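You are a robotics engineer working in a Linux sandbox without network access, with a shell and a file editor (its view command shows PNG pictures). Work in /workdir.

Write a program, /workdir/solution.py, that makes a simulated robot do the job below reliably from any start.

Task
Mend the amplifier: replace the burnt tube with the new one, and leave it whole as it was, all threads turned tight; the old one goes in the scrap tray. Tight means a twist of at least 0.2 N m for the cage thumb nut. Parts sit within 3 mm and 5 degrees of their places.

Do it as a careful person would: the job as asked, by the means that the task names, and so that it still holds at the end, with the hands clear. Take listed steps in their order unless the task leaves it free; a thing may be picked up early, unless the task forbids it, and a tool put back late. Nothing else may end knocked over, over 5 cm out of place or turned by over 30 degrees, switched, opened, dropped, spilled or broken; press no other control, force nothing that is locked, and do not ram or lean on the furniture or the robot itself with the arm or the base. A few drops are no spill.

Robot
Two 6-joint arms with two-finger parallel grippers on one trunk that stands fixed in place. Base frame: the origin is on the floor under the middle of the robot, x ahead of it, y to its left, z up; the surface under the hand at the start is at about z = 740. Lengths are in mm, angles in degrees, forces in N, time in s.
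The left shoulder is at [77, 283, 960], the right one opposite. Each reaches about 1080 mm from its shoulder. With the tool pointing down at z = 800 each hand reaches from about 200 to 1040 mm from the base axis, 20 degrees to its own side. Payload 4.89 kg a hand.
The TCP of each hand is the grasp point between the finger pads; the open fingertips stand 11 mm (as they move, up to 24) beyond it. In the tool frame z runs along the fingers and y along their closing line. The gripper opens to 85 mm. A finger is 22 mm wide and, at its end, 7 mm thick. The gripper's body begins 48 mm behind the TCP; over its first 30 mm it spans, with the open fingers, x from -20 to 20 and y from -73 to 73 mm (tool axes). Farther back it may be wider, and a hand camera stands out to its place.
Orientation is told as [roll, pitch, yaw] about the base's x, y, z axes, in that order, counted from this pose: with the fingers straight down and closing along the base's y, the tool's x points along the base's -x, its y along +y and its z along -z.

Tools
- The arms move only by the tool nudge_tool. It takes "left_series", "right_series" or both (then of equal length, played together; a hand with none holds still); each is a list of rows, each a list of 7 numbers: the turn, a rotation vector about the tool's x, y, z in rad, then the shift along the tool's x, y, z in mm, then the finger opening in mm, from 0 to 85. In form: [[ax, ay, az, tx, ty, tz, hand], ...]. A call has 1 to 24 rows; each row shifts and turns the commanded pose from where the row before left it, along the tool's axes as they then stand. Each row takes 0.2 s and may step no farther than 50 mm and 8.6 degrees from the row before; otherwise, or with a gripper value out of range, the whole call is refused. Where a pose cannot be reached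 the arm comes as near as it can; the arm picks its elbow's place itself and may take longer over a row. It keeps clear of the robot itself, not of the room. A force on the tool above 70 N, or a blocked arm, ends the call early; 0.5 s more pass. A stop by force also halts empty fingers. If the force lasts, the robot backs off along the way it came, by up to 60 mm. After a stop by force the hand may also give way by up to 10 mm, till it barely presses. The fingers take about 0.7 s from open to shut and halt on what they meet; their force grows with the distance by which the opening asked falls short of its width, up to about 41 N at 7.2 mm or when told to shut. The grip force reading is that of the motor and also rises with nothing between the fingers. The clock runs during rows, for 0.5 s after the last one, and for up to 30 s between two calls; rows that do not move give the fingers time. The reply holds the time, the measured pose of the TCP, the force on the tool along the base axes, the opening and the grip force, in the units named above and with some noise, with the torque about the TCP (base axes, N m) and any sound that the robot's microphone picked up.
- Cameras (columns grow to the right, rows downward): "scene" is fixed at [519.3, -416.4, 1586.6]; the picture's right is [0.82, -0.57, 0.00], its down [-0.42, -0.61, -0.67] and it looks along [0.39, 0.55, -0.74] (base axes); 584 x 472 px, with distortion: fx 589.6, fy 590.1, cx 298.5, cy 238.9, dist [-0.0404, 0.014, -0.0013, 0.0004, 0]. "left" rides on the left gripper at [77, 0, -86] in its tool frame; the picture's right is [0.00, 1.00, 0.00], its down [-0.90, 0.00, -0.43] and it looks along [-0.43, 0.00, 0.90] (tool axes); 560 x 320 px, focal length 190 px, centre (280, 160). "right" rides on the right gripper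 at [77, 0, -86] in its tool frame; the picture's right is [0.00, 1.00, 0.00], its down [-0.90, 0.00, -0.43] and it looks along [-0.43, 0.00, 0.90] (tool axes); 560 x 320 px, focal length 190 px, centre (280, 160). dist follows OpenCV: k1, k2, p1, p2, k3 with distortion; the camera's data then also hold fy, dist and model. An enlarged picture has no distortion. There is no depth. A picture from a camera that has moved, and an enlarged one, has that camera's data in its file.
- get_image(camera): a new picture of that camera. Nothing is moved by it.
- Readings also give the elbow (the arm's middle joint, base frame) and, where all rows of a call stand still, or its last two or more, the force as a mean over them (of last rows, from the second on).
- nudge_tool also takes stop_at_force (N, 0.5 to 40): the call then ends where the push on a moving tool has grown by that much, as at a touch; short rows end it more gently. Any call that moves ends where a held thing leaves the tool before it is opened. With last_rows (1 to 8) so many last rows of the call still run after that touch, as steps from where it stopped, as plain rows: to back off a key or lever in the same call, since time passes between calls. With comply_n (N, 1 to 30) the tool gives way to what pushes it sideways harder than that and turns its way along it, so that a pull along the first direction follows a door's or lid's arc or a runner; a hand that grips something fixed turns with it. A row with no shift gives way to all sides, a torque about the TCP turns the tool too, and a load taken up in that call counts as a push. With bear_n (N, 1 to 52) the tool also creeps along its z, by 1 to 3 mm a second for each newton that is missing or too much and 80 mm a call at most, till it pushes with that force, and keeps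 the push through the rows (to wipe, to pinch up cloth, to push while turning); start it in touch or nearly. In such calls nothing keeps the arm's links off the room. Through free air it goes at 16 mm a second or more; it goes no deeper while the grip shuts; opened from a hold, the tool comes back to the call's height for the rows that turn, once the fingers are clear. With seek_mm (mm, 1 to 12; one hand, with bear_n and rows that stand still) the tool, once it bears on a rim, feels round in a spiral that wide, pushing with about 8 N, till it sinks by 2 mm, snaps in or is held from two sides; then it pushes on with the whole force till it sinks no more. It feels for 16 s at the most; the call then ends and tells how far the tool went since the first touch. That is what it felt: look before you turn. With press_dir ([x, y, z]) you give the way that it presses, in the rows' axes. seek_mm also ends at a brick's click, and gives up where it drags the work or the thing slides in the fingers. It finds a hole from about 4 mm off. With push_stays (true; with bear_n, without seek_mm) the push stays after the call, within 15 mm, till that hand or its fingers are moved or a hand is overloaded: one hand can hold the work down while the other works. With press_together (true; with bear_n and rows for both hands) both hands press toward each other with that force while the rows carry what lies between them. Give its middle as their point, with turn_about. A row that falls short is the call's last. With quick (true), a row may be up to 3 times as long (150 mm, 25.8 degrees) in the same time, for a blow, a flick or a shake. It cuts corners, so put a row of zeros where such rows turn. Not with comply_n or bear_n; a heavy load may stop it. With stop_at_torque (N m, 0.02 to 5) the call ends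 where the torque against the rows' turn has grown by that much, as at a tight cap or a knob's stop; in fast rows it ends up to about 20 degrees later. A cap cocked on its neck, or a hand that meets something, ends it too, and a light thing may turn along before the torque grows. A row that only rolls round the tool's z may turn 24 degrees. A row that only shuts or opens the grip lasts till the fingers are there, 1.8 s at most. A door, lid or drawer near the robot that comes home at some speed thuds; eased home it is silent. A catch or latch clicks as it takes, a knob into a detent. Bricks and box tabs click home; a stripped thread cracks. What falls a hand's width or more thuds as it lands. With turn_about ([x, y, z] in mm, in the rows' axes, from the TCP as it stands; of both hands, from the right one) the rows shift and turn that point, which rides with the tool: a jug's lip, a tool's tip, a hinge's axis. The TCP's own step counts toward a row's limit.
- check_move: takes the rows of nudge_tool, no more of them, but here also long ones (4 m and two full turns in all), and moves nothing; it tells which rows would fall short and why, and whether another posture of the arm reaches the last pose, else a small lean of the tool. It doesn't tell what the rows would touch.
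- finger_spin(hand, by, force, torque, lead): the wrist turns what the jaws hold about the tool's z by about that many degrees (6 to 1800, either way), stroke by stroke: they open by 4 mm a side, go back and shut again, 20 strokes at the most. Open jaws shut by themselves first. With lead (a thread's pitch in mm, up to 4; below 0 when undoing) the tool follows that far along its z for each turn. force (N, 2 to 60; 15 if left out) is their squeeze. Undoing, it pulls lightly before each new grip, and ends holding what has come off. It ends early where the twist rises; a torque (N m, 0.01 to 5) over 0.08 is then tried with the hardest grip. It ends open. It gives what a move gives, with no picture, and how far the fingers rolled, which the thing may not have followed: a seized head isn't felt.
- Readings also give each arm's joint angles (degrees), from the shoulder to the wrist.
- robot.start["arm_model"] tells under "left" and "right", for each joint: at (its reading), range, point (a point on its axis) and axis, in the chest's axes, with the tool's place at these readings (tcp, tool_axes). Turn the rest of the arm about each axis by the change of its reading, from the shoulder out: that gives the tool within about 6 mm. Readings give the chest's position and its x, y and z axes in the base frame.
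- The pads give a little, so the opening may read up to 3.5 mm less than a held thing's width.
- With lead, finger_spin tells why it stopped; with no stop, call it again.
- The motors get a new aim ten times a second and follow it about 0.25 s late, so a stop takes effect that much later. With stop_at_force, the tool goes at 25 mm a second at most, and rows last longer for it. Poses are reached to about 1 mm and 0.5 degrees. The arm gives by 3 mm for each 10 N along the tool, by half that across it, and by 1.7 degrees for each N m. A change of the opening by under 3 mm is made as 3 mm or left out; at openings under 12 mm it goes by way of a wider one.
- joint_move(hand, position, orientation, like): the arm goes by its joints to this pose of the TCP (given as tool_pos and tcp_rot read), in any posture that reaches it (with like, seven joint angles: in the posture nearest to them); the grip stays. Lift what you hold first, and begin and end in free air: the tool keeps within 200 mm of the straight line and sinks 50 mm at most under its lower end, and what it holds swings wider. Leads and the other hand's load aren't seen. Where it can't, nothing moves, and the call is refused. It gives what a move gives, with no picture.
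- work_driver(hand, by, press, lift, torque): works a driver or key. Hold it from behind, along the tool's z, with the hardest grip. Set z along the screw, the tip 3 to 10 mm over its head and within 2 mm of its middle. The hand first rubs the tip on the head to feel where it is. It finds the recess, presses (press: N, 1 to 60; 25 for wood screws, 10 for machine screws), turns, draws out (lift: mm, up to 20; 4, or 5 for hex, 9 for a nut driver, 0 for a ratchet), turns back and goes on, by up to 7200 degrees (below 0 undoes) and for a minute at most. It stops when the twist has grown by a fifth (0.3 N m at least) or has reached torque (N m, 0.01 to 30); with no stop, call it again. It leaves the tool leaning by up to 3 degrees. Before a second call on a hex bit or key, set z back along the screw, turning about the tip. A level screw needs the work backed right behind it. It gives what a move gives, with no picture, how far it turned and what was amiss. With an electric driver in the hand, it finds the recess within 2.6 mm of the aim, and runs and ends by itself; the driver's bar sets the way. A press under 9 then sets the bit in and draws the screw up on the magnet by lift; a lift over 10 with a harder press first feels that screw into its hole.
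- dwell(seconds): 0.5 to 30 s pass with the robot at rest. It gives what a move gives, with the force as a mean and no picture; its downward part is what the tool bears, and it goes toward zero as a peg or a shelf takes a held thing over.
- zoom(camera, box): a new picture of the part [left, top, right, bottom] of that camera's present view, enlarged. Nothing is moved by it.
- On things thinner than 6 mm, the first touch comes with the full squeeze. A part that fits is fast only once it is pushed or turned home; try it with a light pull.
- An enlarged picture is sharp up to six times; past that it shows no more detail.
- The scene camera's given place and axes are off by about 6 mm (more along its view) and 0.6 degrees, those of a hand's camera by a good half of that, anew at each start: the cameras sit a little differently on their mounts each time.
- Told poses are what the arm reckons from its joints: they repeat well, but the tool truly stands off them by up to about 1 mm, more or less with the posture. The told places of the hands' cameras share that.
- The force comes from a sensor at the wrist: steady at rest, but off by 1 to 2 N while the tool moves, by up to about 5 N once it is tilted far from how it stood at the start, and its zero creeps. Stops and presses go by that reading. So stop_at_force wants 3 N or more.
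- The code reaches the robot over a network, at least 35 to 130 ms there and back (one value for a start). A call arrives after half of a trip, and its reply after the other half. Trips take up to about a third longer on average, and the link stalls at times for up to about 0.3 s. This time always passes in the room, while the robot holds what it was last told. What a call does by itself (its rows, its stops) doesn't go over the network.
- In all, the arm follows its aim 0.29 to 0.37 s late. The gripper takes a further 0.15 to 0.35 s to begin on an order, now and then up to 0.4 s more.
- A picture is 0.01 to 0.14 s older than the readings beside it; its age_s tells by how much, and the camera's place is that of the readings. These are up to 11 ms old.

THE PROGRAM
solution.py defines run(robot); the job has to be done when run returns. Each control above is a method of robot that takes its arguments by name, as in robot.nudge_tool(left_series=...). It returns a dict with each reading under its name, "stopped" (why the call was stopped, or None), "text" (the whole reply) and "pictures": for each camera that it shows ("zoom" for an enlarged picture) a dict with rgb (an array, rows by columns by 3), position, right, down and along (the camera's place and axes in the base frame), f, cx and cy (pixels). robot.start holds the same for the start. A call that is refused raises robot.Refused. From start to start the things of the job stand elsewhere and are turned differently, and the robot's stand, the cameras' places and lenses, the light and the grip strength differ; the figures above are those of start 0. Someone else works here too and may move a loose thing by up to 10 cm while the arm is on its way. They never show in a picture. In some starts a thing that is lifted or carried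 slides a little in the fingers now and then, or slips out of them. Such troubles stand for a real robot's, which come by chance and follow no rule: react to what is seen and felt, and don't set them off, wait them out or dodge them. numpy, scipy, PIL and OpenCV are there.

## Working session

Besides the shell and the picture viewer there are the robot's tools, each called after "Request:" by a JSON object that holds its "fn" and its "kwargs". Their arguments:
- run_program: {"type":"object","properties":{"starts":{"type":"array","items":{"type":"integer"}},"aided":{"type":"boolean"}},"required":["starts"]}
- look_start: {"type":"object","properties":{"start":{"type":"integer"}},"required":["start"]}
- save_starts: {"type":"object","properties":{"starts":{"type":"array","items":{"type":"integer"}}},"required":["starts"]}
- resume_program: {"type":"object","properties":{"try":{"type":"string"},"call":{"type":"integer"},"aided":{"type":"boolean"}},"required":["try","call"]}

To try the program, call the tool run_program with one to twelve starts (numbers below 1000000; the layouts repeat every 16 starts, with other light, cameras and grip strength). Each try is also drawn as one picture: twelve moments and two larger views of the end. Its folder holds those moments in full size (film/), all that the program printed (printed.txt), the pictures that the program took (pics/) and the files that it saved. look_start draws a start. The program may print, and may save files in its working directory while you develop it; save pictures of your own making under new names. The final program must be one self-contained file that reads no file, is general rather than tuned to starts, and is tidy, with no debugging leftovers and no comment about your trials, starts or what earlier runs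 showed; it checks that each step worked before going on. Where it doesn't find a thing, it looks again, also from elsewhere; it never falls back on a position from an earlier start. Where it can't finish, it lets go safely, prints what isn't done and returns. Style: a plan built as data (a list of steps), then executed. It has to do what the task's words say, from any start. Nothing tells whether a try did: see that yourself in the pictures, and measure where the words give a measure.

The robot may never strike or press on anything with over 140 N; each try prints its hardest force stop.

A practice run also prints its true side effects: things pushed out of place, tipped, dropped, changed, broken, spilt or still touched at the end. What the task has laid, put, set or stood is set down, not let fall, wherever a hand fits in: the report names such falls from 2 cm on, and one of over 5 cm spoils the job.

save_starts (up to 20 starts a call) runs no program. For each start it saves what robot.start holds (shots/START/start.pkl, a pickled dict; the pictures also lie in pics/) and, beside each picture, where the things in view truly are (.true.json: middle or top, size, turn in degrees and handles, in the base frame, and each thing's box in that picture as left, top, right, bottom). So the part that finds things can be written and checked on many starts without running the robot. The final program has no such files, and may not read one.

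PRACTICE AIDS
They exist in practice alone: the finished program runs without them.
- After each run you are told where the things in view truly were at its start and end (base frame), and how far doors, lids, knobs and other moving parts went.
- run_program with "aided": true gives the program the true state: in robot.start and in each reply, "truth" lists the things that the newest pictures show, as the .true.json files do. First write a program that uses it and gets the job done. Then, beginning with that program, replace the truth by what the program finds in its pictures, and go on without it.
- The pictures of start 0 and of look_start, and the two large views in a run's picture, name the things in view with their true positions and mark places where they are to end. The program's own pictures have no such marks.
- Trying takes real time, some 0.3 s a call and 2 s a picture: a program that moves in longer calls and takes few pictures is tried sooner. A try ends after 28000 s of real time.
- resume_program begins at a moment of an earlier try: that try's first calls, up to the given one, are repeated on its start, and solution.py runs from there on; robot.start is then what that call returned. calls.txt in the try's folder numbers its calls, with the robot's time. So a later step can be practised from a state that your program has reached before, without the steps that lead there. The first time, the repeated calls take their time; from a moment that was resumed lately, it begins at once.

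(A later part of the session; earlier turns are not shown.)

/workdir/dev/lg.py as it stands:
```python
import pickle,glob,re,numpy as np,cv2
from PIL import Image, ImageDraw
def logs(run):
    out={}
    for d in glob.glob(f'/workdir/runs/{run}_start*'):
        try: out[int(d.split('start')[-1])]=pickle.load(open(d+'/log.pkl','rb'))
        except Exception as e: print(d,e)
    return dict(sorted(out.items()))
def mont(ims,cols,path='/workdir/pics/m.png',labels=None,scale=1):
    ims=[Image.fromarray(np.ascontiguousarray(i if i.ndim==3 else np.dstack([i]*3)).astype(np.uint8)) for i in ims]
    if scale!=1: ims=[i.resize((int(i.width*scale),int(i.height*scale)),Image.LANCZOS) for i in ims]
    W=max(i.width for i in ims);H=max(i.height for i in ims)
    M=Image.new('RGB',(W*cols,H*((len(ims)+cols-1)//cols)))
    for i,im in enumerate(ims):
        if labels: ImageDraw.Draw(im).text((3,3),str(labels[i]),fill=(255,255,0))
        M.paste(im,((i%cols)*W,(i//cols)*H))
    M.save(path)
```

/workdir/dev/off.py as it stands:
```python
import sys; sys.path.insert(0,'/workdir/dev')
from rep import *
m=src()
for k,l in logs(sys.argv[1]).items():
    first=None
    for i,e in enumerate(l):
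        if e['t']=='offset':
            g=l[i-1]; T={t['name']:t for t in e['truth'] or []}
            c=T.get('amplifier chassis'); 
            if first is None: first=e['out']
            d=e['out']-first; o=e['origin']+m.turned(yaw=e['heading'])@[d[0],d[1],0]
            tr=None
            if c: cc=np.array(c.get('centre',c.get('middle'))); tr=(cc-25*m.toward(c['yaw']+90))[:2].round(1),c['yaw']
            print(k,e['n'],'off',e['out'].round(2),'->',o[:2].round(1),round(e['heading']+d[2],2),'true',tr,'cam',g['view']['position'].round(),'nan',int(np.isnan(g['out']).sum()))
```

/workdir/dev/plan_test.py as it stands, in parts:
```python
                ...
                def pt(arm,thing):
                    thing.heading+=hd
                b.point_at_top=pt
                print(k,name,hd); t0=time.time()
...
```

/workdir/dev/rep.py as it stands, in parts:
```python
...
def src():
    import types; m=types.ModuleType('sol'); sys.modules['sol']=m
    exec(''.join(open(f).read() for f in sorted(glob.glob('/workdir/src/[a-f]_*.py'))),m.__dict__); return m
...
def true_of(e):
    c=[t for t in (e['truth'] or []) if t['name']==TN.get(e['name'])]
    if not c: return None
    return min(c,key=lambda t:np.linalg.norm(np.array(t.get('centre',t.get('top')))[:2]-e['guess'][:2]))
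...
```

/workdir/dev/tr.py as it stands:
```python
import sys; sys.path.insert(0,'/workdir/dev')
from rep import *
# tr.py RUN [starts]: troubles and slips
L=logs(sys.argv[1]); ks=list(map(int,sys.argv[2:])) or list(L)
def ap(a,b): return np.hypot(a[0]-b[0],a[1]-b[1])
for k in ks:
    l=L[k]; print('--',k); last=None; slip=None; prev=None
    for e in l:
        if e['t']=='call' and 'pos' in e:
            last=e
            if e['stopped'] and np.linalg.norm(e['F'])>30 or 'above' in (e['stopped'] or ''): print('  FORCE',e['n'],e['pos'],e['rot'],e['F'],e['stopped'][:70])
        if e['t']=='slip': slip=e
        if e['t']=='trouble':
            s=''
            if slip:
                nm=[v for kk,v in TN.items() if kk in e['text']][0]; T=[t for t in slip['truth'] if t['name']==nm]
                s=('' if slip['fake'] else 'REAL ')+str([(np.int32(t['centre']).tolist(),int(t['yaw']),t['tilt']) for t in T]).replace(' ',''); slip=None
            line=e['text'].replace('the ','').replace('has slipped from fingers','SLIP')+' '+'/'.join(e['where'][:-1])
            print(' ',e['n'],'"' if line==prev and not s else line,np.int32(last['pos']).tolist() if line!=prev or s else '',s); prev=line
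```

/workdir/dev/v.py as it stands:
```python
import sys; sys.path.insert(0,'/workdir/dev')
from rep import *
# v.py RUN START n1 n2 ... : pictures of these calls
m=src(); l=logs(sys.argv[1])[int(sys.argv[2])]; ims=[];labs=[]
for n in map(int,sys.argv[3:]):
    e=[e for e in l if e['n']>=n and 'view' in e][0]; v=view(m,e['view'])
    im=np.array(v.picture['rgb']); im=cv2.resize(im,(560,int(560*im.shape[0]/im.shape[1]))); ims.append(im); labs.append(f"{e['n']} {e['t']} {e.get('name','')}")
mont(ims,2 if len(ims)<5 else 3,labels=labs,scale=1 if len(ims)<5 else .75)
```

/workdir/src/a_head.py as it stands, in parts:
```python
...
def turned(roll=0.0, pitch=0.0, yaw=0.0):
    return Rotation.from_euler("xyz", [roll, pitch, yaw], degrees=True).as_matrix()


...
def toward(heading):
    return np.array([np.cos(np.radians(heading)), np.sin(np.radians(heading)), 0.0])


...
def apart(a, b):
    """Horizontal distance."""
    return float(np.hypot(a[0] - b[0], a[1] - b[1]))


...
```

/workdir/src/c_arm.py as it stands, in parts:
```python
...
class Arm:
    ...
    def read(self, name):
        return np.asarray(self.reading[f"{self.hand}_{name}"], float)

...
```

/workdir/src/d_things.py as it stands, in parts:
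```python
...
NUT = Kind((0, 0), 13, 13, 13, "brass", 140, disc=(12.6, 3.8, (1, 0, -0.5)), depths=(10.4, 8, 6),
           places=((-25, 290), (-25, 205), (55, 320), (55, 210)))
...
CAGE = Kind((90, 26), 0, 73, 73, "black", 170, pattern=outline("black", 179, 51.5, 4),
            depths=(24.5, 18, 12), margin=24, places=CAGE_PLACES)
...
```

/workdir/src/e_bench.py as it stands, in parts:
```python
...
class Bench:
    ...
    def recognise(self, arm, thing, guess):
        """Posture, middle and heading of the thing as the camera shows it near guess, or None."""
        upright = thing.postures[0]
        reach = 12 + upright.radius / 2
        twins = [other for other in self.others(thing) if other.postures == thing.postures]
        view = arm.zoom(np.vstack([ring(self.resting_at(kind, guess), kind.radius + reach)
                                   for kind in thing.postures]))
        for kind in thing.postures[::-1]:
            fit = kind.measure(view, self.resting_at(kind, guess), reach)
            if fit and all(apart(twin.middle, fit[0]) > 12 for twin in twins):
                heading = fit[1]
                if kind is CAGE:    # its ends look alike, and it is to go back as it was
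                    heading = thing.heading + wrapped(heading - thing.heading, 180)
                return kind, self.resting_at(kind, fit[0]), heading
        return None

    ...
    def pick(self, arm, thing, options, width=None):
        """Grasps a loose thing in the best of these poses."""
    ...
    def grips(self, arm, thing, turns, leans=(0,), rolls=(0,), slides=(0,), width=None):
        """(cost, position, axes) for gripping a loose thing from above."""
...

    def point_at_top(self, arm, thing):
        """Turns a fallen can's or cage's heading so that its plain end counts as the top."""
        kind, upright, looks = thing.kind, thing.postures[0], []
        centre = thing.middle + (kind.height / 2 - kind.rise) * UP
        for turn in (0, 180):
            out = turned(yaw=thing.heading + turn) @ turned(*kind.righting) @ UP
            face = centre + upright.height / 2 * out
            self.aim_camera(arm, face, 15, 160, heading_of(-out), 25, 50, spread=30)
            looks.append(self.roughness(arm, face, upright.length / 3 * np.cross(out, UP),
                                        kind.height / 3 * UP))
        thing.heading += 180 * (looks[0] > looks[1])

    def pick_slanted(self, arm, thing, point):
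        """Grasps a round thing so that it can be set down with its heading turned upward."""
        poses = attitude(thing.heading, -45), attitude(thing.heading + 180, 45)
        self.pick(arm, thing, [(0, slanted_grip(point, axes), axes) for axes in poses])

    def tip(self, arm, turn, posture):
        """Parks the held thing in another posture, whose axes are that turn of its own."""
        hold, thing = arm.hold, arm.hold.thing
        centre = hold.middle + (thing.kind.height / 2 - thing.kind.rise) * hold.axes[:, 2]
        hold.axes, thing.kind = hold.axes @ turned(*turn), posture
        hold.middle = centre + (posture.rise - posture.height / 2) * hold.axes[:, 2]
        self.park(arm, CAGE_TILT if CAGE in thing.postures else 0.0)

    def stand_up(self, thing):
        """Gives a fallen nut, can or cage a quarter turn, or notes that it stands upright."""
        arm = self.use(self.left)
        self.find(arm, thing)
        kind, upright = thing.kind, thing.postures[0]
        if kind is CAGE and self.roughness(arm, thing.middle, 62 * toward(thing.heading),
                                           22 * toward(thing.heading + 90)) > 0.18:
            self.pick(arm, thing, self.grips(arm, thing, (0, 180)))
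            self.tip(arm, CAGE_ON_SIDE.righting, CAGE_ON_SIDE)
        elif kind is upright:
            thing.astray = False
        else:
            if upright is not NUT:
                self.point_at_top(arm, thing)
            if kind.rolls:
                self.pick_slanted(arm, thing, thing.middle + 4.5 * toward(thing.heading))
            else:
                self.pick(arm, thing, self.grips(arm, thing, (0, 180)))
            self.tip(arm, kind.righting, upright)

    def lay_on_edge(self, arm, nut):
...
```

Request:
{"fn": "run_program", "kwargs": {"starts": [16,17,20,22,27,23,24,25,30,44,45,47], "aided": true}}

```text
start 16: the program ran to its end; ended at 952 s after 397 calls; force stops 0; side effects: none; picture: runs/022_start16/film.png
truly, at the start (base frame, mm): black tube cage middle [870.0, 140.0, 836.0], turned -90.0 degrees; new tube middle [857.0, -138.0, 762.0], turned -41.0 degrees; red screening can middle [870.0, 140.0, 833.0], turned -90.0 degrees; cage thumb nut middle [870.0, 214.0, 879.0], turned -90.0 degrees; cage thumb nut middle [870.0, 66.0, 879.0], turned -90.0 degrees; amp scrap top [960.0, -150.0, 755.0], turned -90.0 degrees; amplifier chassis middle [895.0, 140.0, 818.0], turned -90.0 degrees
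truly, at the end (base frame, mm): black tube cage middle [870.0, 139.0, 836.0], turned -90.0 degrees; new tube middle [870.0, 139.0, 829.0], turned -168.0 degrees; red screening can middle [870.0, 139.0, 833.0], turned -90.0 degrees; cage thumb nut middle [870.0, 213.0, 879.0], turned 123.0 degrees; cage thumb nut middle [870.0, 65.0, 879.0], turned 61.0 degrees; burnt tube middle [960.0, -151.0, 766.0], turned 30.0 degrees; amp scrap top [960.0, -151.0, 755.0], turned -90.0 degrees
undo the left nut: the left nut has slipped from the fingers
put on the cage: the cage does not find its seat
The amplifier is mended.

start 17: the program ran to its end; ended at 806 s after 311 calls; force stops 0; side effects: none; picture: runs/022_start17/film.png
truly, at the start (base frame, mm): black tube cage middle [870.0, 140.0, 836.0], turned -90.0 degrees; new tube middle [877.0, -112.0, 762.0], turned 26.0 degrees; red screening can middle [870.0, 140.0, 833.0], turned -90.0 degrees; cage thumb nut middle [870.0, 214.0, 879.0], turned -90.0 degrees; cage thumb nut middle [870.0, 66.0, 879.0], turned -90.0 degrees; amp scrap top [960.0, -150.0, 755.0], turned -90.0 degrees
truly, at the end (base frame, mm): black tube cage middle [871.0, 140.0, 836.0], turned -90.0 degrees; new tube middle [870.0, 140.0, 829.0], turned 165.0 degrees; red screening can middle [870.0, 140.0, 833.0], turned -90.0 degrees; cage thumb nut middle [870.0, 214.0, 879.0], turned 144.0 degrees; cage thumb nut middle [870.0, 66.0, 879.0], turned -160.0 degrees; burnt tube middle [964.0, -152.0, 766.0], turned -30.0 degrees; amp scrap top [960.0, -150.0, 755.0], turned -90.0 degrees
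take off the cage: the cage has slipped from the fingers
The amplifier is mended.

start 20: the program ran to its end; ended at 1122 s after 440 calls; force stops 0; side effects: none; picture: runs/022_start20/film.png
truly, at the start (base frame, mm): black tube cage middle [870.0, 140.0, 836.0], turned -90.0 degrees; new tube middle [808.0, -19.0, 762.0], turned 80.0 degrees; red screening can middle [870.0, 140.0, 833.0], turned -90.0 degrees; cage thumb nut middle [870.0, 214.0, 879.0], turned -90.0 degrees; cage thumb nut middle [870.0, 66.0, 879.0], turned -90.0 degrees; amp scrap top [951.0, -81.0, 755.0], turned -75.0 degrees
truly, at the end (base frame, mm): black tube cage middle [871.0, 139.0, 836.0], turned -90.0 degrees; red screening can middle [870.0, 140.0, 833.0], turned -90.0 degrees; cage thumb nut middle [870.0, 214.0, 879.0], turned -83.0 degrees; cage thumb nut middle [870.0, 66.0, 879.0], turned 15.0 degrees; burnt tube middle [951.0, -82.0, 766.0], turned 0.0 degrees; amp scrap top [951.0, -81.0, 755.0], turned -75.0 degrees
put on the cage: the cage has slipped from the fingers
tighten the right nut: the right nut has slipped from the fingers
tighten the right nut: the fingers missed the right nut
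tighten the right nut: the right nut was upside down
tighten the left nut: the left nut has slipped from the fingers
The amplifier is mended.

start 22: the program ran to its end; ended at 766 s after 284 calls; force stops 0; side effects: none; picture: runs/022_start22/film.png
truly, at the start (base frame, mm): black tube cage middle [870.0, 140.0, 836.0], turned -90.0 degrees; new tube middle [835.0, -17.0, 762.0], turned -33.0 degrees; red screening can middle [870.0, 140.0, 833.0], turned -90.0 degrees; cage thumb nut middle [870.0, 214.0, 879.0], turned -90.0 degrees; cage thumb nut middle [870.0, 66.0, 879.0], turned -90.0 degrees; amp scrap top [960.0, -150.0, 755.0], turned -90.0 degrees; amplifier chassis middle [895.0, 140.0, 818.0], turned -90.0 degrees
truly, at the end (base frame, mm): black tube cage middle [870.0, 140.0, 836.0], turned -91.0 degrees; new tube middle [870.0, 140.0, 829.0], turned 165.0 degrees; red screening can middle [870.0, 140.0, 833.0], turned -91.0 degrees; cage thumb nut middle [870.0, 214.0, 879.0], turned -159.0 degrees; cage thumb nut middle [870.0, 66.0, 879.0], turned -162.0 degrees; burnt tube middle [958.0, -149.0, 765.0], turned 0.0 degrees; amp scrap top [960.0, -150.0, 755.0], turned -90.0 degrees
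undo the right nut: the right nut has slipped from the fingers
The amplifier is mended.

start 27: the program ran to its end; ended at 979 s after 384 calls; force stops 0; side effects: none; picture: runs/022_start27/film.png
truly, at the start (base frame, mm): black tube cage middle [870.0, 140.0, 836.0], turned -90.0 degrees; new tube middle [883.0, -85.0, 762.0], turned 109.0 degrees; cage thumb nut middle [870.0, 214.0, 879.0], turned -90.0 degrees; cage thumb nut middle [870.0, 66.0, 879.0], turned -90.0 degrees; amp scrap top [960.0, -150.0, 755.0], turned -90.0 degrees
truly, at the end (base frame, mm): black tube cage middle [871.0, 140.0, 836.0], turned -90.0 degrees; red screening can middle [870.0, 140.0, 833.0], turned -90.0 degrees; cage thumb nut middle [870.0, 214.0, 879.0], turned 127.0 degrees; cage thumb nut middle [870.0, 66.0, 879.0], turned -174.0 degrees; burnt tube middle [960.0, -150.0, 766.0], turned 0.0 degrees; amp scrap top [960.0, -150.0, 755.0], turned -90.0 degrees
take off the cage: the cage has slipped from the fingers
tighten the left nut: the left nut has slipped from the fingers
tighten the left nut: the left nut was upside down
The amplifier is mended.

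start 23: the program ran to its end; ended at 839 s after 322 calls; force stops 0; side effects: none; picture: runs/022_start23/film.png
truly, at the start (base frame, mm): black tube cage middle [870.0, 140.0, 836.0], turned -90.0 degrees; new tube middle [783.0, -3.0, 751.0], turned -92.0 degrees; red screening can middle [870.0, 140.0, 833.0], turned -90.0 degrees; cage thumb nut middle [870.0, 214.0, 879.0], turned -90.0 degrees; cage thumb nut middle [870.0, 66.0, 879.0], turned -90.0 degrees; amp scrap top [960.0, -150.0, 755.0], turned -90.0 degrees
truly, at the end (base frame, mm): black tube cage middle [871.0, 140.0, 836.0], turned 90.0 degrees; red screening can middle [870.0, 140.0, 833.0], turned -90.0 degrees; cage thumb nut middle [870.0, 214.0, 879.0], turned 143.0 degrees; cage thumb nut middle [870.0, 66.0, 879.0], turned -164.0 degrees; burnt tube middle [961.0, -150.0, 766.0], turned -31.0 degrees; amp scrap top [960.0, -150.0, 755.0], turned -90.0 degrees
put on the cage: the cage has slipped from the fingers
The amplifier is mended.

start 24: the program ran to its end; ended at 867 s after 330 calls; force stops 0; side effects: none; picture: runs/022_start24/film.png
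truly, at the start (base frame, mm): black tube cage middle [870.0, 140.0, 836.0], turned -90.0 degrees; new tube middle [887.0, -112.0, 762.0], turned -55.0 degrees; cage thumb nut middle [870.0, 214.0, 879.0], turned -90.0 degrees; cage thumb nut middle [870.0, 66.0, 879.0], turned -90.0 degrees; amp scrap top [960.0, -150.0, 755.0], turned -90.0 degrees
truly, at the end (base frame, mm): black tube cage middle [869.0, 140.0, 836.0], turned 89.0 degrees; new tube middle [869.0, 140.0, 829.0], turned -157.0 degrees; red screening can middle [869.0, 140.0, 833.0], turned -90.0 degrees; cage thumb nut middle [869.0, 214.0, 879.0], turned -157.0 degrees; cage thumb nut middle [869.0, 66.0, 879.0], turned -164.0 degrees; burnt tube middle [957.0, -151.0, 766.0], turned 30.0 degrees; amp scrap top [960.0, -150.0, 755.0], turned -90.0 degrees
take off the cage: the cage has slipped from the fingers
take off the cage: the fingers missed the cage
The amplifier is mended.

start 25: the program ran to its end; ended at 864 s after 338 calls; force stops 0; side effects: none; picture: runs/022_start25/film.png
truly, at the start (base frame, mm): black tube cage middle [870.0, 140.0, 836.0], turned -90.0 degrees; new tube middle [849.0, -121.0, 762.0], turned -64.0 degrees; red screening can middle [870.0, 140.0, 833.0], turned -90.0 degrees; cage thumb nut middle [870.0, 214.0, 879.0], turned -90.0 degrees; cage thumb nut middle [870.0, 66.0, 879.0], turned -90.0 degrees; amp scrap top [932.0, -85.0, 755.0], turned -84.0 degrees
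truly, at the end (base frame, mm): black tube cage middle [868.0, 139.0, 836.0], turned -90.0 degrees; new tube middle [869.0, 140.0, 829.0], turned -163.0 degrees; red screening can middle [869.0, 140.0, 833.0], turned -90.0 degrees; cage thumb nut middle [869.0, 214.0, 879.0], turned 146.0 degrees; cage thumb nut middle [869.0, 66.0, 879.0], turned 130.0 degrees; burnt tube middle [927.0, -85.0, 766.0], turned 0.0 degrees; amp scrap top [932.0, -85.0, 755.0], turned -84.0 degrees
put on the cage: the cage has slipped from the fingers
The amplifier is mended.

start 30: the program ran to its end; ended at 891 s after 348 calls; force stops 0; side effects: none; picture: runs/022_start30/film.png
truly, at the start (base frame, mm): black tube cage middle [870.0, 240.0, 836.0], turned -90.0 degrees; new tube middle [862.0, 73.0, 761.0], turned 61.0 degrees; red screening can middle [870.0, 240.0, 833.0], turned -90.0 degrees; cage thumb nut middle [870.0, 314.0, 879.0], turned -90.0 degrees; cage thumb nut middle [870.0, 166.0, 879.0], turned -90.0 degrees; amp scrap top [960.0, -50.0, 755.0], turned -90.0 degrees; amplifier chassis middle [895.0, 240.0, 818.0], turned -90.0 degrees
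truly, at the end (base frame, mm): black tube cage middle [869.0, 240.0, 836.0], turned -90.0 degrees; red screening can middle [870.0, 239.0, 833.0], turned -90.0 degrees; cage thumb nut middle [870.0, 313.0, 879.0], turned -105.0 degrees; cage thumb nut middle [870.0, 165.0, 879.0], turned 107.0 degrees; burnt tube middle [959.0, -51.0, 765.0], turned -1.0 degrees; amp scrap top [960.0, -51.0, 755.0], turned -90.0 degrees
undo the left nut: the left nut has slipped from the fingers
undo the left nut: the left nut has slipped from the fingers
tighten the right nut: the right nut has slipped from the fingers
tighten the left nut: the left nut has slipped from the fingers
The amplifier is mended.

start 44: the program ran to its end; ended at 880 s after 346 calls; force stops 0; side effects: none; picture: runs/022_start44/film.png
truly, at the start (base frame, mm): black tube cage middle [870.0, 140.0, 836.0], turned -90.0 degrees; new tube middle [744.0, -60.0, 751.0], turned -11.0 degrees; red screening can middle [870.0, 140.0, 833.0], turned -90.0 degrees; cage thumb nut middle [870.0, 214.0, 879.0], turned -90.0 degrees; cage thumb nut middle [870.0, 66.0, 879.0], turned -90.0 degrees; amp scrap top [933.0, -105.0, 755.0], turned 82.0 degrees
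truly, at the end (base frame, mm): black tube cage middle [871.0, 141.0, 836.0], turned -90.0 degrees; red screening can middle [870.0, 140.0, 833.0], turned -90.0 degrees; cage thumb nut middle [870.0, 214.0, 879.0], turned 176.0 degrees; cage thumb nut middle [870.0, 66.0, 879.0], turned -131.0 degrees; burnt tube middle [936.0, -105.0, 766.0], turned 0.0 degrees; amp scrap top [933.0, -105.0, 755.0], turned 82.0 degrees
undo the right nut: the right nut has slipped from the fingers
take off the cage: the cage has slipped from the fingers
The amplifier is mended.

start 45: the program ran to its end; ended at 970 s after 408 calls; force stops 0; side effects: none; picture: runs/022_start45/film.png
truly, at the start (base frame, mm): black tube cage middle [870.0, 140.0, 836.0], turned -90.0 degrees; new tube middle [775.0, 32.0, 751.0], turned -97.0 degrees; red screening can middle [870.0, 140.0, 833.0], turned -90.0 degrees; cage thumb nut middle [870.0, 214.0, 879.0], turned -90.0 degrees; cage thumb nut middle [870.0, 66.0, 879.0], turned -90.0 degrees; amp scrap top [960.0, -150.0, 755.0], turned -90.0 degrees
truly, at the end (base frame, mm): black tube cage middle [867.0, 141.0, 836.0], turned -90.0 degrees; red screening can middle [867.0, 140.0, 833.0], turned -90.0 degrees; cage thumb nut middle [868.0, 214.0, 879.0], turned 144.0 degrees; cage thumb nut middle [867.0, 66.0, 879.0], turned 125.0 degrees; burnt tube middle [957.0, -151.0, 766.0], turned 0.0 degrees; amp scrap top [960.0, -150.0, 755.0], turned -90.0 degrees
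undo the right nut: the right nut has slipped from the fingers
put on the cage: the cage has slipped from the fingers
The amplifier is mended.

start 47: the program ran to its end; ended at 837 s after 321 calls; force stops 0; side effects: none; picture: runs/022_start47/film.png
truly, at the start (base frame, mm): black tube cage middle [870.0, 140.0, 836.0], turned -90.0 degrees; new tube middle [815.0, -21.0, 762.0], turned 16.0 degrees; red screening can middle [870.0, 140.0, 833.0], turned -90.0 degrees; cage thumb nut middle [870.0, 214.0, 879.0], turned -90.0 degrees; cage thumb nut middle [870.0, 66.0, 879.0], turned -90.0 degrees; amp scrap top [960.0, -150.0, 755.0], turned -90.0 degrees
truly, at the end (base frame, mm): black tube cage middle [867.0, 140.0, 836.0], turned -90.0 degrees; new tube middle [867.0, 140.0, 829.0], turned -162.0 degrees; red screening can middle [867.0, 140.0, 833.0], turned -90.0 degrees; cage thumb nut middle [867.0, 214.0, 879.0], turned 146.0 degrees; cage thumb nut middle [867.0, 66.0, 879.0], turned -160.0 degrees; burnt tube middle [961.0, -150.0, 766.0], turned 1.0 degrees; amp scrap top [960.0, -150.0, 755.0], turned -90.0 degrees
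take off the cage: the cage has slipped from the fingers
The amplifier is mended.
```

```bash
cd /workdir; python3 dev/tr.py 022 | cut -c1-220; python3 dev/off.py 022 | awk '{k=$1; $1=$1; print}' | grep -E "^(16|45|47) " | cut -c1-150; python3 dev/rep.py 022 16 | awk '/== put on the cage/,/TROUBLE/' | cut -c1-150 | head -40
```

```text
-- 16
  86 left nut SLIP undo_nut/park/set_down/travel [855, 331, 836] [([856,321,757],88,0),([870,66,879],-90,0)]
  291 cage does not find its seat put_on_cage [870, 135, 952] 
-- 17
  118 cage SLIP take_off/park/set_down/travel [828, 195, 969] [([735,200,766],-83,90)]
-- 20
  217 cage SLIP put_on_cage/feel_in/travel [753, 288, 836] [([748,288,776],-89,0)]
  252 right nut SLIP screw_on_nut/feel_in/travel [868, 66, 926] [([846,430,757],154,0),([867,99,879],162,180)]
  295 fingers missed right nut screw_on_nut/lay_on_edge/pick_slanted/pick [845, 386, 802] 
  334 right nut was upside down  [660, -50, 801] 
  395 left nut SLIP screw_on_nut/feel_in/travel [851, 391, 791] [([851,394,757],170,0),([870,66,879],15,0)]
-- 22
  111 right nut SLIP undo_nut/park/set_down/travel [850, 279, 913] [([845,429,757],153,0),([866,289,757],138,0)]
-- 23
  212 cage SLIP put_on_cage/feel_in/travel [844, 172, 967] [([653,218,766],-119,90)]
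-- 24
  115 cage SLIP take_off/park/set_down/travel [770, 264, 882] [([705,262,766],-97,90)]
  157 fingers missed cage gather/stand_up/pick [713, 337, 827] 
-- 25
  218 cage SLIP put_on_cage/feel_in/travel [788, 238, 882] [([730,235,766],-89,90)]
-- 27
  119 cage SLIP take_off/park/set_down/travel [840, 176, 969] [([594,225,776],-111,0)]
  267 left nut SLIP screw_on_nut/feel_in/travel [870, 213, 924] [([955,339,757],-62,180),([870,66,879],-174,0)]
  317 left nut was upside down  [658, -50, 801] 
-- 30
  83 left nut SLIP undo_nut/park/set_down/travel [852, 471, 810] REAL [([844,411,757],21,0),([870,166,879],-90,0)]
  95 left nut SLIP gather/fetch/park/set_down [845, 529, 788] 
  246 right nut SLIP screw_on_nut/feel_in/travel [869, 166, 925] [([845,529,757],128,0),([866,181,879],131,0)]
  308 left nut SLIP screw_on_nut/feel_in/travel [854, 450, 816] [([854,453,757],142,0),([870,165,879],107,0)]
-- 44
  111 right nut SLIP undo_nut/park/set_down/travel [859, 173, 925] [([845,431,757],154,0),([863,153,879],151,0)]
  134 cage SLIP take_off/park/set_down/travel [791, 237, 912] [([728,221,766],-109,90)]
-- 45
  122 right nut SLIP undo_nut/park/set_down/travel [863, 130, 921] [([845,431,757],96,0),([870,126,879],85,0)]
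  241 cage SLIP put_on_cage/feel_in/travel [788, 238, 879] [([729,254,766],-91,90)]
-- 47
  120 cage SLIP take_off/park/set_down/travel [813, 208, 966] [([700,208,776],-93,180)]
16 25 off [-0.06 1.07 0.18] -> [869.8 139.7] 0.07 true (array([870., 140.]), -90.0) cam [ 828. 138. 1063.] nan 1
16 102 off [0.14 0.58 0.09] -> [870. 139.2] -0.02 true (array([870., 140.]), -90.0) cam [ 827. 139. 1065.] nan 0
16 189 off [0.07 1.3 0.28] -> [870.1 139.4] 0.08 true (array([870., 140.]), -90.0) cam [ 827. 137. 1063.] nan 1
16 206 off [-0.16 1.21 0.15] -> [870. 139.6] 0.04 true (array([870., 140.]), -90.0) cam [ 828. 138. 1063.] nan 1
16 222 off [-0.02 0.84 0.2 ] -> [870.1 139.3] 0.07 true (array([870., 140.]), -90.0) cam [ 827. 136. 1063.] nan 0
16 317 off [-0.13 0.72 0.23] -> [870. 139.] 0.12 true (array([870., 139.]), -90.0) cam [ 827. 137. 1063.] nan 0
45 25 off [-0.23 -0.67 -0.22] -> [869.7 139.9] -0.08 true (array([870., 140.]), -90.0) cam [ 824. 141. 1071.] nan 0
45 140 off [-0.29 -0.48 -0.27] -> [869.7 140.1] -0.13 true (array([870., 140.]), -90.0) cam [ 824. 142. 1072.] nan 0
45 199 off [-2.4 -0.22 -0.34] -> [867.5 140.5] -0.25 true (array([868., 140.]), -90.0) cam [ 824. 141. 1072.] nan 0
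45 215 off [-0.5 -0.74 -0.16] -> [867.2 140.4] -0.19 true (array([868., 140.]), -90.0) cam [ 824. 143. 1072.] nan 0
45 232 off [-0.06 -0.61 -0.23] -> [867.4 140.5] -0.2 true (array([868., 140.]), -90.0) cam [ 823. 142. 1071.] nan 0
45 279 off [-0.33 -0.62 -0.16] -> [867.3 140.6] -0.15 true (array([868., 140.]), -90.0) cam [ 821. 142. 1072.] nan 0
47 25 off [ 0.62 -0.4 -0.17] -> [870.4 139.4] 0.02 true (array([870., 140.]), -90.0) cam [ 827. 143. 1069.] nan 0
47 169 off [ 0.51 -0.12 -0.05] -> [870.3 139.7] 0.15 true (array([870., 140.]), -90.0) cam [ 827. 144. 1068.] nan 0
47 216 off [-2.73 -0.14 -0.22] -> [867. 139.9] 0.11 true (array([867., 140.]), -90.0) cam [ 827. 144. 1067.] nan 1
47 234 off [ 0.71 -0.42 -0.09] -> [867.1 139.9] 0.19 true (array([867., 140.]), -90.0) cam [ 824. 145. 1068.] nan 0
47 251 off [ 0.55 -0.27 -0.26] -> [867. 140.] 0.1 true (array([867., 140.]), -90.0) cam [ 823. 144. 1068.] nan 0
== put on the cage 547.6
223 551.9 l [17] [741.8, 368.8, 881.8] [0.0, 11.8, -0.1] F [-0.2, 0.0, 0.0] T -0.01 w 85.2  
   measure CAGE_ON_SIDE [685.  369.3 791.2] -> [array([693.  , 359.7 , 791.17]), np.float64(-90.0), np.float64(0.46)] NONE ([685.0, 370.0, 776.0], -90
   measure CAGE [685.  369.3 812.2] -> [array([685.8 , 370.1 , 812.17]), np.float64(-90.0), np.float64(0.81)] ok ([685.0, 370.0, 776.0], -90.0, 0)
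225 556.9 l [17] [685.7, 369.8, 843.2] [0.1, 0.0, 90.0] F [0.1, -0.6, -0.1] T -0.02 w 76.1  
226 559.4 l [9, 5] [685.5, 369.6, 806.4] [0.1, 0.0, 90.0] F [-0.5, -0.3, -0.1] T -0.01 w 76.1  
227 561.6 l [1] [685.3, 369.6, 806.6] [0.1, 0.0, 89.9] F [-0.7, -0.4, -0.3] T -0.01 w 52.1  
228 563.5 l [6] [711.9, 336.6, 820.1] [0.1, 0.0, 90.0] F [-0.2, -0.2, -0.1] T -0.01 w 61.2  
229 565.6 l [1] [712.0, 336.4, 820.1] [0.1, 0.0, 90.0] F [-1.1, -0.3, -0.2] T 0.0 w 53.3  
230 569.5 l [16] [869.7, 138.9, 965.0] [0.0, -0.1, 89.9] F [-0.4, 1.2, -2.3] T -0.04 w 52.3  
231 571.3 l [24, 4.0] [869.4, 139.2, 949.3] [-0.2, -0.3, 90.1] F [-0.2, 2.7, -1.7] T 0.0 w 52.3 stopped in row 6 (left hand): the force on the tool ch
232 572.4 l [2] [869.5, 139.5, 949.4] [-0.1, -0.1, 90.0] F [-0.4, 0.8, -2.2] T 0.0 w 52.3  
233 573.5 l [24, 4.0] [869.7, 139.9, 948.3] [-0.1, -0.2, 90.0] F [-0.3, 1.8, -1.7] T -0.04 w 52.3 stopped in row 3 (left hand): the force on the tool 
234 574.7 l [24, 4.0] [869.5, 140.2, 947.9] [-0.1, -0.2, 90.0] F [0.1, 1.9, -1.9] T 0.0 w 52.1 stopped in row 3 (left hand): the force on the tool cha
235 575.8 l [2] [869.6, 139.7, 949.9] [0.0, -0.4, 90.0] F [-0.1, 2.3, -2.8] T -0.03 w 52.1  
236 576.9 l [2] [869.7, 138.9, 950.7] [0.1, -0.8, 89.9] F [-2.0, 6.4, -1.9] T -0.12 w 52.1  
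237 578.0 l [2] [869.9, 138.6, 951.0] [0.1, -0.9, 89.8] F [-2.3, 7.9, -1.0] T -0.15 w 52.1  
238 579.1 l [24, 4.0] [870.3, 138.5, 949.3] [0.0, -0.8, 89.9] F [-0.2, 0.2, -2.5] T -0.03 w 52.1 stopped in row 3 (left hand): the force on the tool c
239 580.3 l [24, 4.0] [869.8, 138.7, 949.0] [0.0, -0.8, 89.9] F [-0.5, 0.9, -1.3] T -0.05 w 52.1 stopped in row 3 (left hand): the force on the tool c
240 581.4 l [2] [870.7, 139.0, 950.6] [0.0, -0.8, 89.9] F [-0.1, -0.5, -2.8] T -0.03 w 52.1  
241 582.5 l [2] [871.4, 139.8, 951.2] [0.2, -0.2, 89.9] F [-0.3, -0.1, -2.4] T -0.03 w 52.1  
242 583.6 l [2] [870.5, 140.4, 951.5] [0.2, -0.2, 89.9] F [-0.2, -0.5, -2.5] T -0.03 w 52.1  
243 587.5 l [24, 4.0] [869.7, 140.2, 895.5] [0.2, -0.2, 89.9] F [0.0, -0.5, -2.4] T -0.02 w 52.1 stopped in row 16 (left hand): the force on the tool 
244 588.6 l [2] [869.8, 140.3, 895.8] [0.2, -0.2, 89.9] F [-0.1, -0.4, -2.5] T -0.02 w 52.1  
245 589.7 l [11, 4.0] [870.3, 140.1, 895.0] [0.3, -0.2, 89.9] F [0.1, -0.2, -1.7] T -0.02 w 52.1 stopped in row 2 (left hand): the force on the tool c
246 591.0 l [3] [870.4, 139.8, 951.5] [0.2, -0.2, 89.9] F [-0.2, -0.5, -2.7] T -0.01 w 52.1  
247 592.1 l [2] [871.1, 138.8, 951.3] [-0.1, -0.3, 90.4] F [-0.8, 3.2, -1.5] T -0.08 w 52.1  
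248 593.3 l [24, 4.0] [871.1, 138.9, 949.4] [-0.2, -0.3, 90.4] F [0.0, 0.9, -1.3] T -0.03 w 52.1 stopped in row 3 (left hand): the force on the tool c
249 594.4 l [24, 4.0] [871.2, 138.8, 949.5] [-0.2, -0.4, 90.3] F [0.2, 1.4, -2.0] T -0.01 w 52.1 stopped in row 2 (left hand): the force on the tool c
250 595.5 l [2] [871.0, 138.6, 951.3] [0.1, -0.4, 90.4] F [0.0, 2.5, -3.2] T -0.02 w 52.1  
251 596.6 l [2] [869.2, 139.0, 951.3] [0.0, 0.0, 90.3] F [1.6, 4.6, -1.9] T 0.1 w 52.1  
252 597.7 l [24, 4.0] [868.6, 138.7, 949.1] [0.2, -0.2, 90.2] F [-0.6, 3.6, -1.3] T -0.05 w 52.1 stopped in row 3 (left hand): the force on the tool c
253 598.8 l [2] [868.6, 138.9, 948.9] [0.2, 0.0, 90.2] F [-0.6, 4.5, -2.1] T -0.07 w 52.1  
254 599.9 l [24, 4.0] [868.4, 139.1, 948.7] [-0.1, 0.1, 90.2] F [-0.2, 2.4, -1.3] T -0.02 w 52.1 stopped in row 3 (left hand): the force on the tool c
255 601.0 l [2] [868.3, 138.9, 951.4] [0.3, 0.1, 90.2] F [0.4, 3.3, -2.8] T 0.02 w 52.1  
256 602.2 l [2] [871.2, 139.1, 951.5] [0.5, 0.1, 90.1] F [-1.2, 3.0, -2.4] T -0.09 w 52.1  
257 603.4 l [24, 4.0] [871.5, 139.2, 948.9] [0.3, 0.0, 90.2] F [0.2, 2.4, -1.5] T 0.01 w 52.1 stopped in row 3 (left hand): the force on the tool chan
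258 604.5 l [24, 4.0] [871.5, 139.4, 948.6] [0.3, 0.0, 90.2] F [0.1, 1.3, -2.0] T 0.01 w 52.1 stopped in row 3 (left hand): the force on the tool chan
259 605.6 l [2] [871.5, 139.1, 951.0] [0.5, -0.3, 90.1] F [-0.7, 3.3, -3.1] T -0.05 w 52.1  
260 606.7 l [2] [868.9, 139.1, 952.3] [0.1, 0.0, 89.8] F [0.6, 3.1, -1.8] T 0.05 w 52.1  
```

```bash
cd /workdir; python3 - <<'E'
p='src/e_bench.py'; s=open(p).read()
def sub(a,b):
    global s
    assert s.count(a)==1,a
    s=s.replace(a,b)
sub("if kind is CAGE:    # its ends look alike","if CAGE in thing.postures:    # its ends look alike")
sub('''    def point_at_top(self, arm, thing):
        """Turns a fallen can's or cage's heading so that its plain end counts as the top."""''','''    def turn_to_top(self, arm, thing):
        """The turn of a fallen can's or cage's heading that makes its plain end count as the top."""''')
sub("        thing.heading += 180 * (looks[0] > looks[1])\n","        return 180 * (looks[0] > looks[1])\n")
sub('''            if upright is not NUT:
                self.point_at_top(arm, thing)
            if kind.rolls:
                self.pick_slanted(arm, thing, thing.middle + 4.5 * toward(thing.heading))
            else:
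                self.pick(arm, thing, self.grips(arm, thing, (0, 180)))
            self.tip(arm, kind.righting, upright)
''','''            turn = 0 if upright is NUT else self.turn_to_top(arm, thing)
            thing.heading += turn
            try:
                if kind.rolls:
                    self.pick_slanted(arm, thing, thing.middle + 4.5 * toward(thing.heading))
                else:
                    self.pick(arm, thing, self.grips(arm, thing, (0, 180)))
                self.tip(arm, kind.righting, upright)
            finally:
                thing.heading -= turn
''')
open(p,'w').write(s)
p='dev/plan_test.py'; s=open(p).read()
sub('''                    thing.heading+=hd
                b.point_at_top=pt''','''                    return hd
                b.turn_to_top=pt''')
open(p,'w').write(s)
E
python3 dev/rep.py 022 24 115 175 | cut -c1-190 | head -70 | grep -v "^1[0-9][0-9] .*\[[0-9]*\] \[" | head -50; python3 dev/rep.py 022 24 150 160 | cut -c1-190
```

```text
   SLIP
       black tube cage [705.0, 262.0, 766.0] -97.0 90
       new tube [888.0, -113.0, 762.0] -58.0 90
       red screening can [870.0, 140.0, 833.0] -90.0 0
       cage thumb nut [844.0, 430.0, 757.0] 153.0 0
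       cage thumb nut [844.0, 345.0, 757.0] 147.0 0
       amp scrap [960.0, -150.0, 755.0] -90.0 None
       amplifier chassis [895.0, 140.0, 818.0] -90.0 0
       amplifier repair board [940.0, 140.0, 751.0] -90.0 0
       tube amplifier leaflet [1204.0, 184.0, 873.0] -89.0 0
   TROUBLE the cage has slipped from the fingers take_off/park/set_down/travel/check_hold
   measure CAGE_ON_SIDE [770.4 264.1 792. ] -> [array([711.18, 261.72, 792.01]), np.float64(-97.0), np.float64(0.54)] ok ([705.0, 262.0, 766.0], -97.0, 90)
   measure CAGE_ON_SIDE [711.2 261.7 792. ] -> [array([704.78, 262.52, 792.01]), np.float64(-97.0), np.float64(0.79)] ok ([705.0, 262.0, 766.0], -97.0, 90)
121 314.6 l [9, 5] [704.7, 262.7, 791.1] [-0.2, 0.2, 83.2] F [0.4, 1.0, 0.4] T 0.02 w 85.1  
125 327.0 l [14, 4.0] [685.0, 369.9, 791.3] [0.1, 0.1, -89.6] F [0.4, 0.9, 1.1] T 0.01 w 72.7 stopped in row 12 (left hand): the force on the tool changed 
   measure CAGE_ON_SIDE [685.  370.1 792. ] -> [array([685.  , 368.47, 792.01]), np.float64(-90.0), np.float64(0.69)] ok ([684.0, 370.0, 766.0], 90.0, 90)
137 355.9 l [9, 5] [684.3, 368.7, 791.2] [-0.5, 0.0, -90.3] F [0.5, 0.3, 0.5] T 0.01 w 85.1  
140 366.0 l [14, 4.0] [702.8, 336.6, 794.1] [66.0, 0.4, 29.5] F [2.1, 1.3, 2.0] T 0.39 w 73.3 stopped in row 11 (left hand): the force on the tool changed 
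   measure CAGE_ON_SIDE [684.4 369.5 792. ] -> [array([700.43, 340.67, 792.01]), np.float64(-150.5), np.float64(0.42)] NONE ([700.0, 338.0, 776.0], -150.0, 0)
   measure CAGE [684.4 369.5 813. ] -> [array([710.83, 343.87, 813.01]), np.float64(-150.5), np.float64(0.55)] ok ([700.0, 338.0, 776.0], -150.0, 0)
   measure CAGE_ON_SIDE [710.8 343.9 792. ] -> [array([714.03, 336.67, 792.01]), np.float64(-150.5), np.float64(0.53)] ok ([700.0, 338.0, 776.0], -150.0, 0)
154 397.8 l [9, 5] [714.0, 337.2, 791.6] [-0.3, -0.1, 29.7] F [0.1, 1.2, 0.4] T 0.0 w 85.1  
   TROUBLE the fingers missed the cage gather/stand_up/pick/grasp
   measure CAGE_ON_SIDE [714.  336.7 792. ] -> [array([694.83, 391.87, 792.01]), np.float64(-181.5), np.float64(0.17)] NONE ([709.0, 443.0, 776.0], 178.0, 0)
   measure CAGE [714.  336.7 813. ] -> [array([687.63, 392.67, 813.01]), np.float64(-182.0), np.float64(0.16)] NONE ([709.0, 443.0, 776.0], 178.0, 0)
   spots black [array([699., 415.])]
   spots black [array([708., 434.])]
   measure CAGE_ON_SIDE [708.  434.2 792. ] -> [array([707.23, 435.77, 792.01]), np.float64(-181.5), np.float64(0.41)] NONE ([709.0, 443.0, 776.0], 178.0, 0)
   measure CAGE [708.  434.2 813. ] -> [array([717.63, 442.17, 813.01]), np.float64(-181.5), np.float64(0.64)] ok ([709.0, 443.0, 776.0], 178.0, 0)
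   measure CAGE_ON_SIDE [717.6 442.2 792. ] -> [array([716.83, 434.97, 792.01]), np.float64(-181.5), np.float64(0.47)] NONE ([709.0, 443.0, 776.0], 178.0, 0)
   measure CAGE [717.6 442.2 813. ] -> [array([727.23, 442.17, 813.01]), np.float64(-181.5), np.float64(0.61)] ok ([709.0, 443.0, 776.0], 178.0, 0)
167 420.4 l [9, 5] [727.0, 442.8, 807.6] [-0.3, -0.2, -1.5] F [0.3, 0.8, 0.0] T 0.02 w 76.3  
170 430.4 l [14, 4.0] [684.9, 370.6, 807.6] [-0.1, -0.4, -119.6] F [0.2, 0.6, -1.3] T 0.02 w 52.0 stopped in row 11 (left hand): the force on the tool changed 
150 389.9 l [13] [687.8, 384.6, 823.9] [0.2, -25.4, -60.3] F [-0.4, 0.6, -0.8] T -0.01 w 85.1  
152 394.2 l [17] [713.9, 338.3, 827.5] [-0.3, -0.1, 29.8] F [0.4, 1.2, 0.1] T 0.02 w 85.1  
153 395.3 l [2] [713.6, 337.1, 827.8] [-0.3, -0.1, 29.7] F [0.4, 1.2, 0.0] T 0.01 w 85.1  
154 397.8 l [9, 5] [714.0, 337.2, 791.6] [-0.3, -0.1, 29.7] F [0.1, 1.2, 0.4] T 0.0 w 85.1  
155 400.1 l [1] [714.0, 337.2, 791.7] [-0.3, -0.1, 29.7] F [0.1, 1.2, 0.5] T 0.02 w 0.0  
156 402.1 l [1] [714.0, 337.2, 791.7] [-0.3, -0.1, 29.7] F [0.1, 1.1, 0.7] T 0.02 w 85.1  
157 403.2 l [2] [713.8, 337.4, 827.3] [-0.3, -0.1, 29.7] F [0.7, 0.9, 0.0] T 0.01 w 85.1  
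   TROUBLE the fingers missed the cage gather/stand_up/pick/grasp
158 405.6 l [8] [763.5, 365.7, 882.6] [-0.2, 12.2, 29.7] F [0.2, 1.1, 0.3] T 0.05 w 85.1  
   measure CAGE_ON_SIDE [714.  336.7 792. ] -> [array([694.83, 391.87, 792.01]), np.float64(-181.5), np.float64(0.17)] NONE ([709.0, 443.0, 776.0], 178.0, 0)
   measure CAGE [714.  336.7 813. ] -> [array([687.63, 392.67, 813.01]), np.float64(-182.0), np.float64(0.16)] NONE ([709.0, 443.0, 776.0], 178.0, 0)
160 409.2 l [9] [720.9, 338.2, 969.6] [-0.3, -0.1, 0.4] F [0.5, 0.9, 0.0] T 0.01 w 85.1  
```

```bash
cd /workdir; cat > dev/t4.py <<'E'
import sys; sys.path.insert(0,'/workdir/dev')
from rep import *
m=src()
for run in sys.argv[1:]:
    for k,l in logs(run).items():
        out=[]
        for i,e in enumerate(l):
            if e['t']=='measure' and e['name'] in('CAGE','CAGE_ON_SIDE') and e['out']:
                t=true_of(e)
                if not t: continue
                cam=e['view']['position']
                if m.apart(cam,t['centre'])>25: continue
                d=(e['out'][0]-t['centre'])@m.turned(yaw=t['yaw']); ok=(t['tilt']==90)==(e['name']!='CAGE')
                out.append(f"{e['n']}{'' if e['name']=='CAGE' else 's'}{'' if ok else 'WRONG'}:({d[0]:.1f},{d[1]:.1f}){e['raw'][2]:.2f}")
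        print(run,k,*out)
E
python3 dev/t4.py 016 017 021 022; python3 dev/v.py 022 24 147 149 163 165
```

```text
016 1
016 2
016 3
016 6
016 8
016 9
016 10
016 11
016 12
016 13
016 14
016 15
017 0 193:(1.7,0.6)0.79
017 2 306:(1.1,-0.5)0.70 321s:(-0.8,-0.1)0.84 337s:(0.1,0.5)0.69 363s:(-1.1,0.5)0.83 379s:(1.3,-0.4)0.79 398:(-4.6,7.9)0.61
017 4 196:(0.3,0.5)0.75
017 5 193:(-0.6,-0.6)0.80
017 12 327:(-0.1,-0.7)0.79
017 13 217:(0.0,0.6)0.66
017 14 262:(0.7,-0.7)0.62
017 22 194:(1.0,0.8)0.78 230:(0.9,-0.0)0.58 240:(-1.4,-0.6)0.77
017 23 199:(-0.2,0.1)0.75
017 24 188:(0.4,0.4)0.67
017 25 212:(0.9,-0.4)0.75
017 30 197:(1.1,0.2)0.66
021 16
021 17
021 18 207:(-0.8,0.2)0.81
021 19 202:(0.9,-0.0)0.76
021 20
021 21 233:(0.6,-0.2)0.79
021 22
021 26 209:(-0.6,-0.3)0.80
021 27
021 28 224:(0.4,-0.5)0.69
021 29 204:(0.4,0.2)0.74
021 31 201:(-1.2,0.1)0.81
022 16 224:(-0.1,0.8)0.81 305:(-6.8,0.3)0.59 314:(-13.6,0.4)0.61 319:(-0.0,0.4)0.80 321:(-0.0,0.4)0.79
022 17 124s:(-0.9,1.7)0.80 134s:(-0.0,-1.6)0.67 151:(-15.7,-0.5)0.59 239:(-1.7,-0.3)0.58 241:(-1.7,-0.3)0.76
022 20 210:(-0.5,0.4)0.76 220:(-0.3,0.3)0.51 229:(-0.2,0.6)0.57 234:(-0.2,1.4)0.76
022 22 218:(1.8,0.7)0.80
022 23 204:(0.2,1.1)0.78 222s:(-0.5,0.1)0.70 224s:(-0.5,0.1)0.73 234s:(-0.3,-1.0)0.77 250:(-0.1,0.6)0.77 256:(-0.1,0.6)0.81
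022 24 119s:(-0.5,-0.3)0.79 129s:(-1.5,-1.0)0.69 146sWRONG:(-11.5,8.2)0.53 163:(-8.7,0.5)0.64 165:(-18.2,0.2)0.61 174:(-0.1,-0.7)0.54 176:(-0.1,-0.7)0.58 262:(-0.1,-0.7)0.80
022 25 211:(0.7,-0.5)0.80 222s:(2.1,-0.7)0.75 232s:(-0.2,0.9)0.76 248:(0.4,0.7)0.69 253:(0.1,-0.0)0.70
022 27 127:(-0.1,0.8)0.72 129:(0.2,0.1)0.78 138:(1.0,-0.2)0.73 224:(1.0,-0.2)0.80
022 30 230:(1.4,0.4)0.71
022 44 140s:(-0.5,-0.6)0.79 142s:(-0.5,-0.6)0.80 152s:(1.0,-0.0)0.64 171:(-0.6,0.1)0.73 263:(-0.6,0.1)0.70
022 45 234:(0.9,-0.4)0.77 245s:(0.6,-0.1)0.81 255s:(-1.1,0.4)0.71 274:(0.3,-0.4)0.71 276:(0.3,-0.4)0.67 281:(0.3,-0.4)0.67
022 47 126:(0.1,0.5)0.74 128:(0.1,0.5)0.78 137:(-3.5,0.2)0.67 149s:(-1.3,0.4)0.78 165:(-0.1,1.4)0.58 253:(-0.5,0.7)0.78
```

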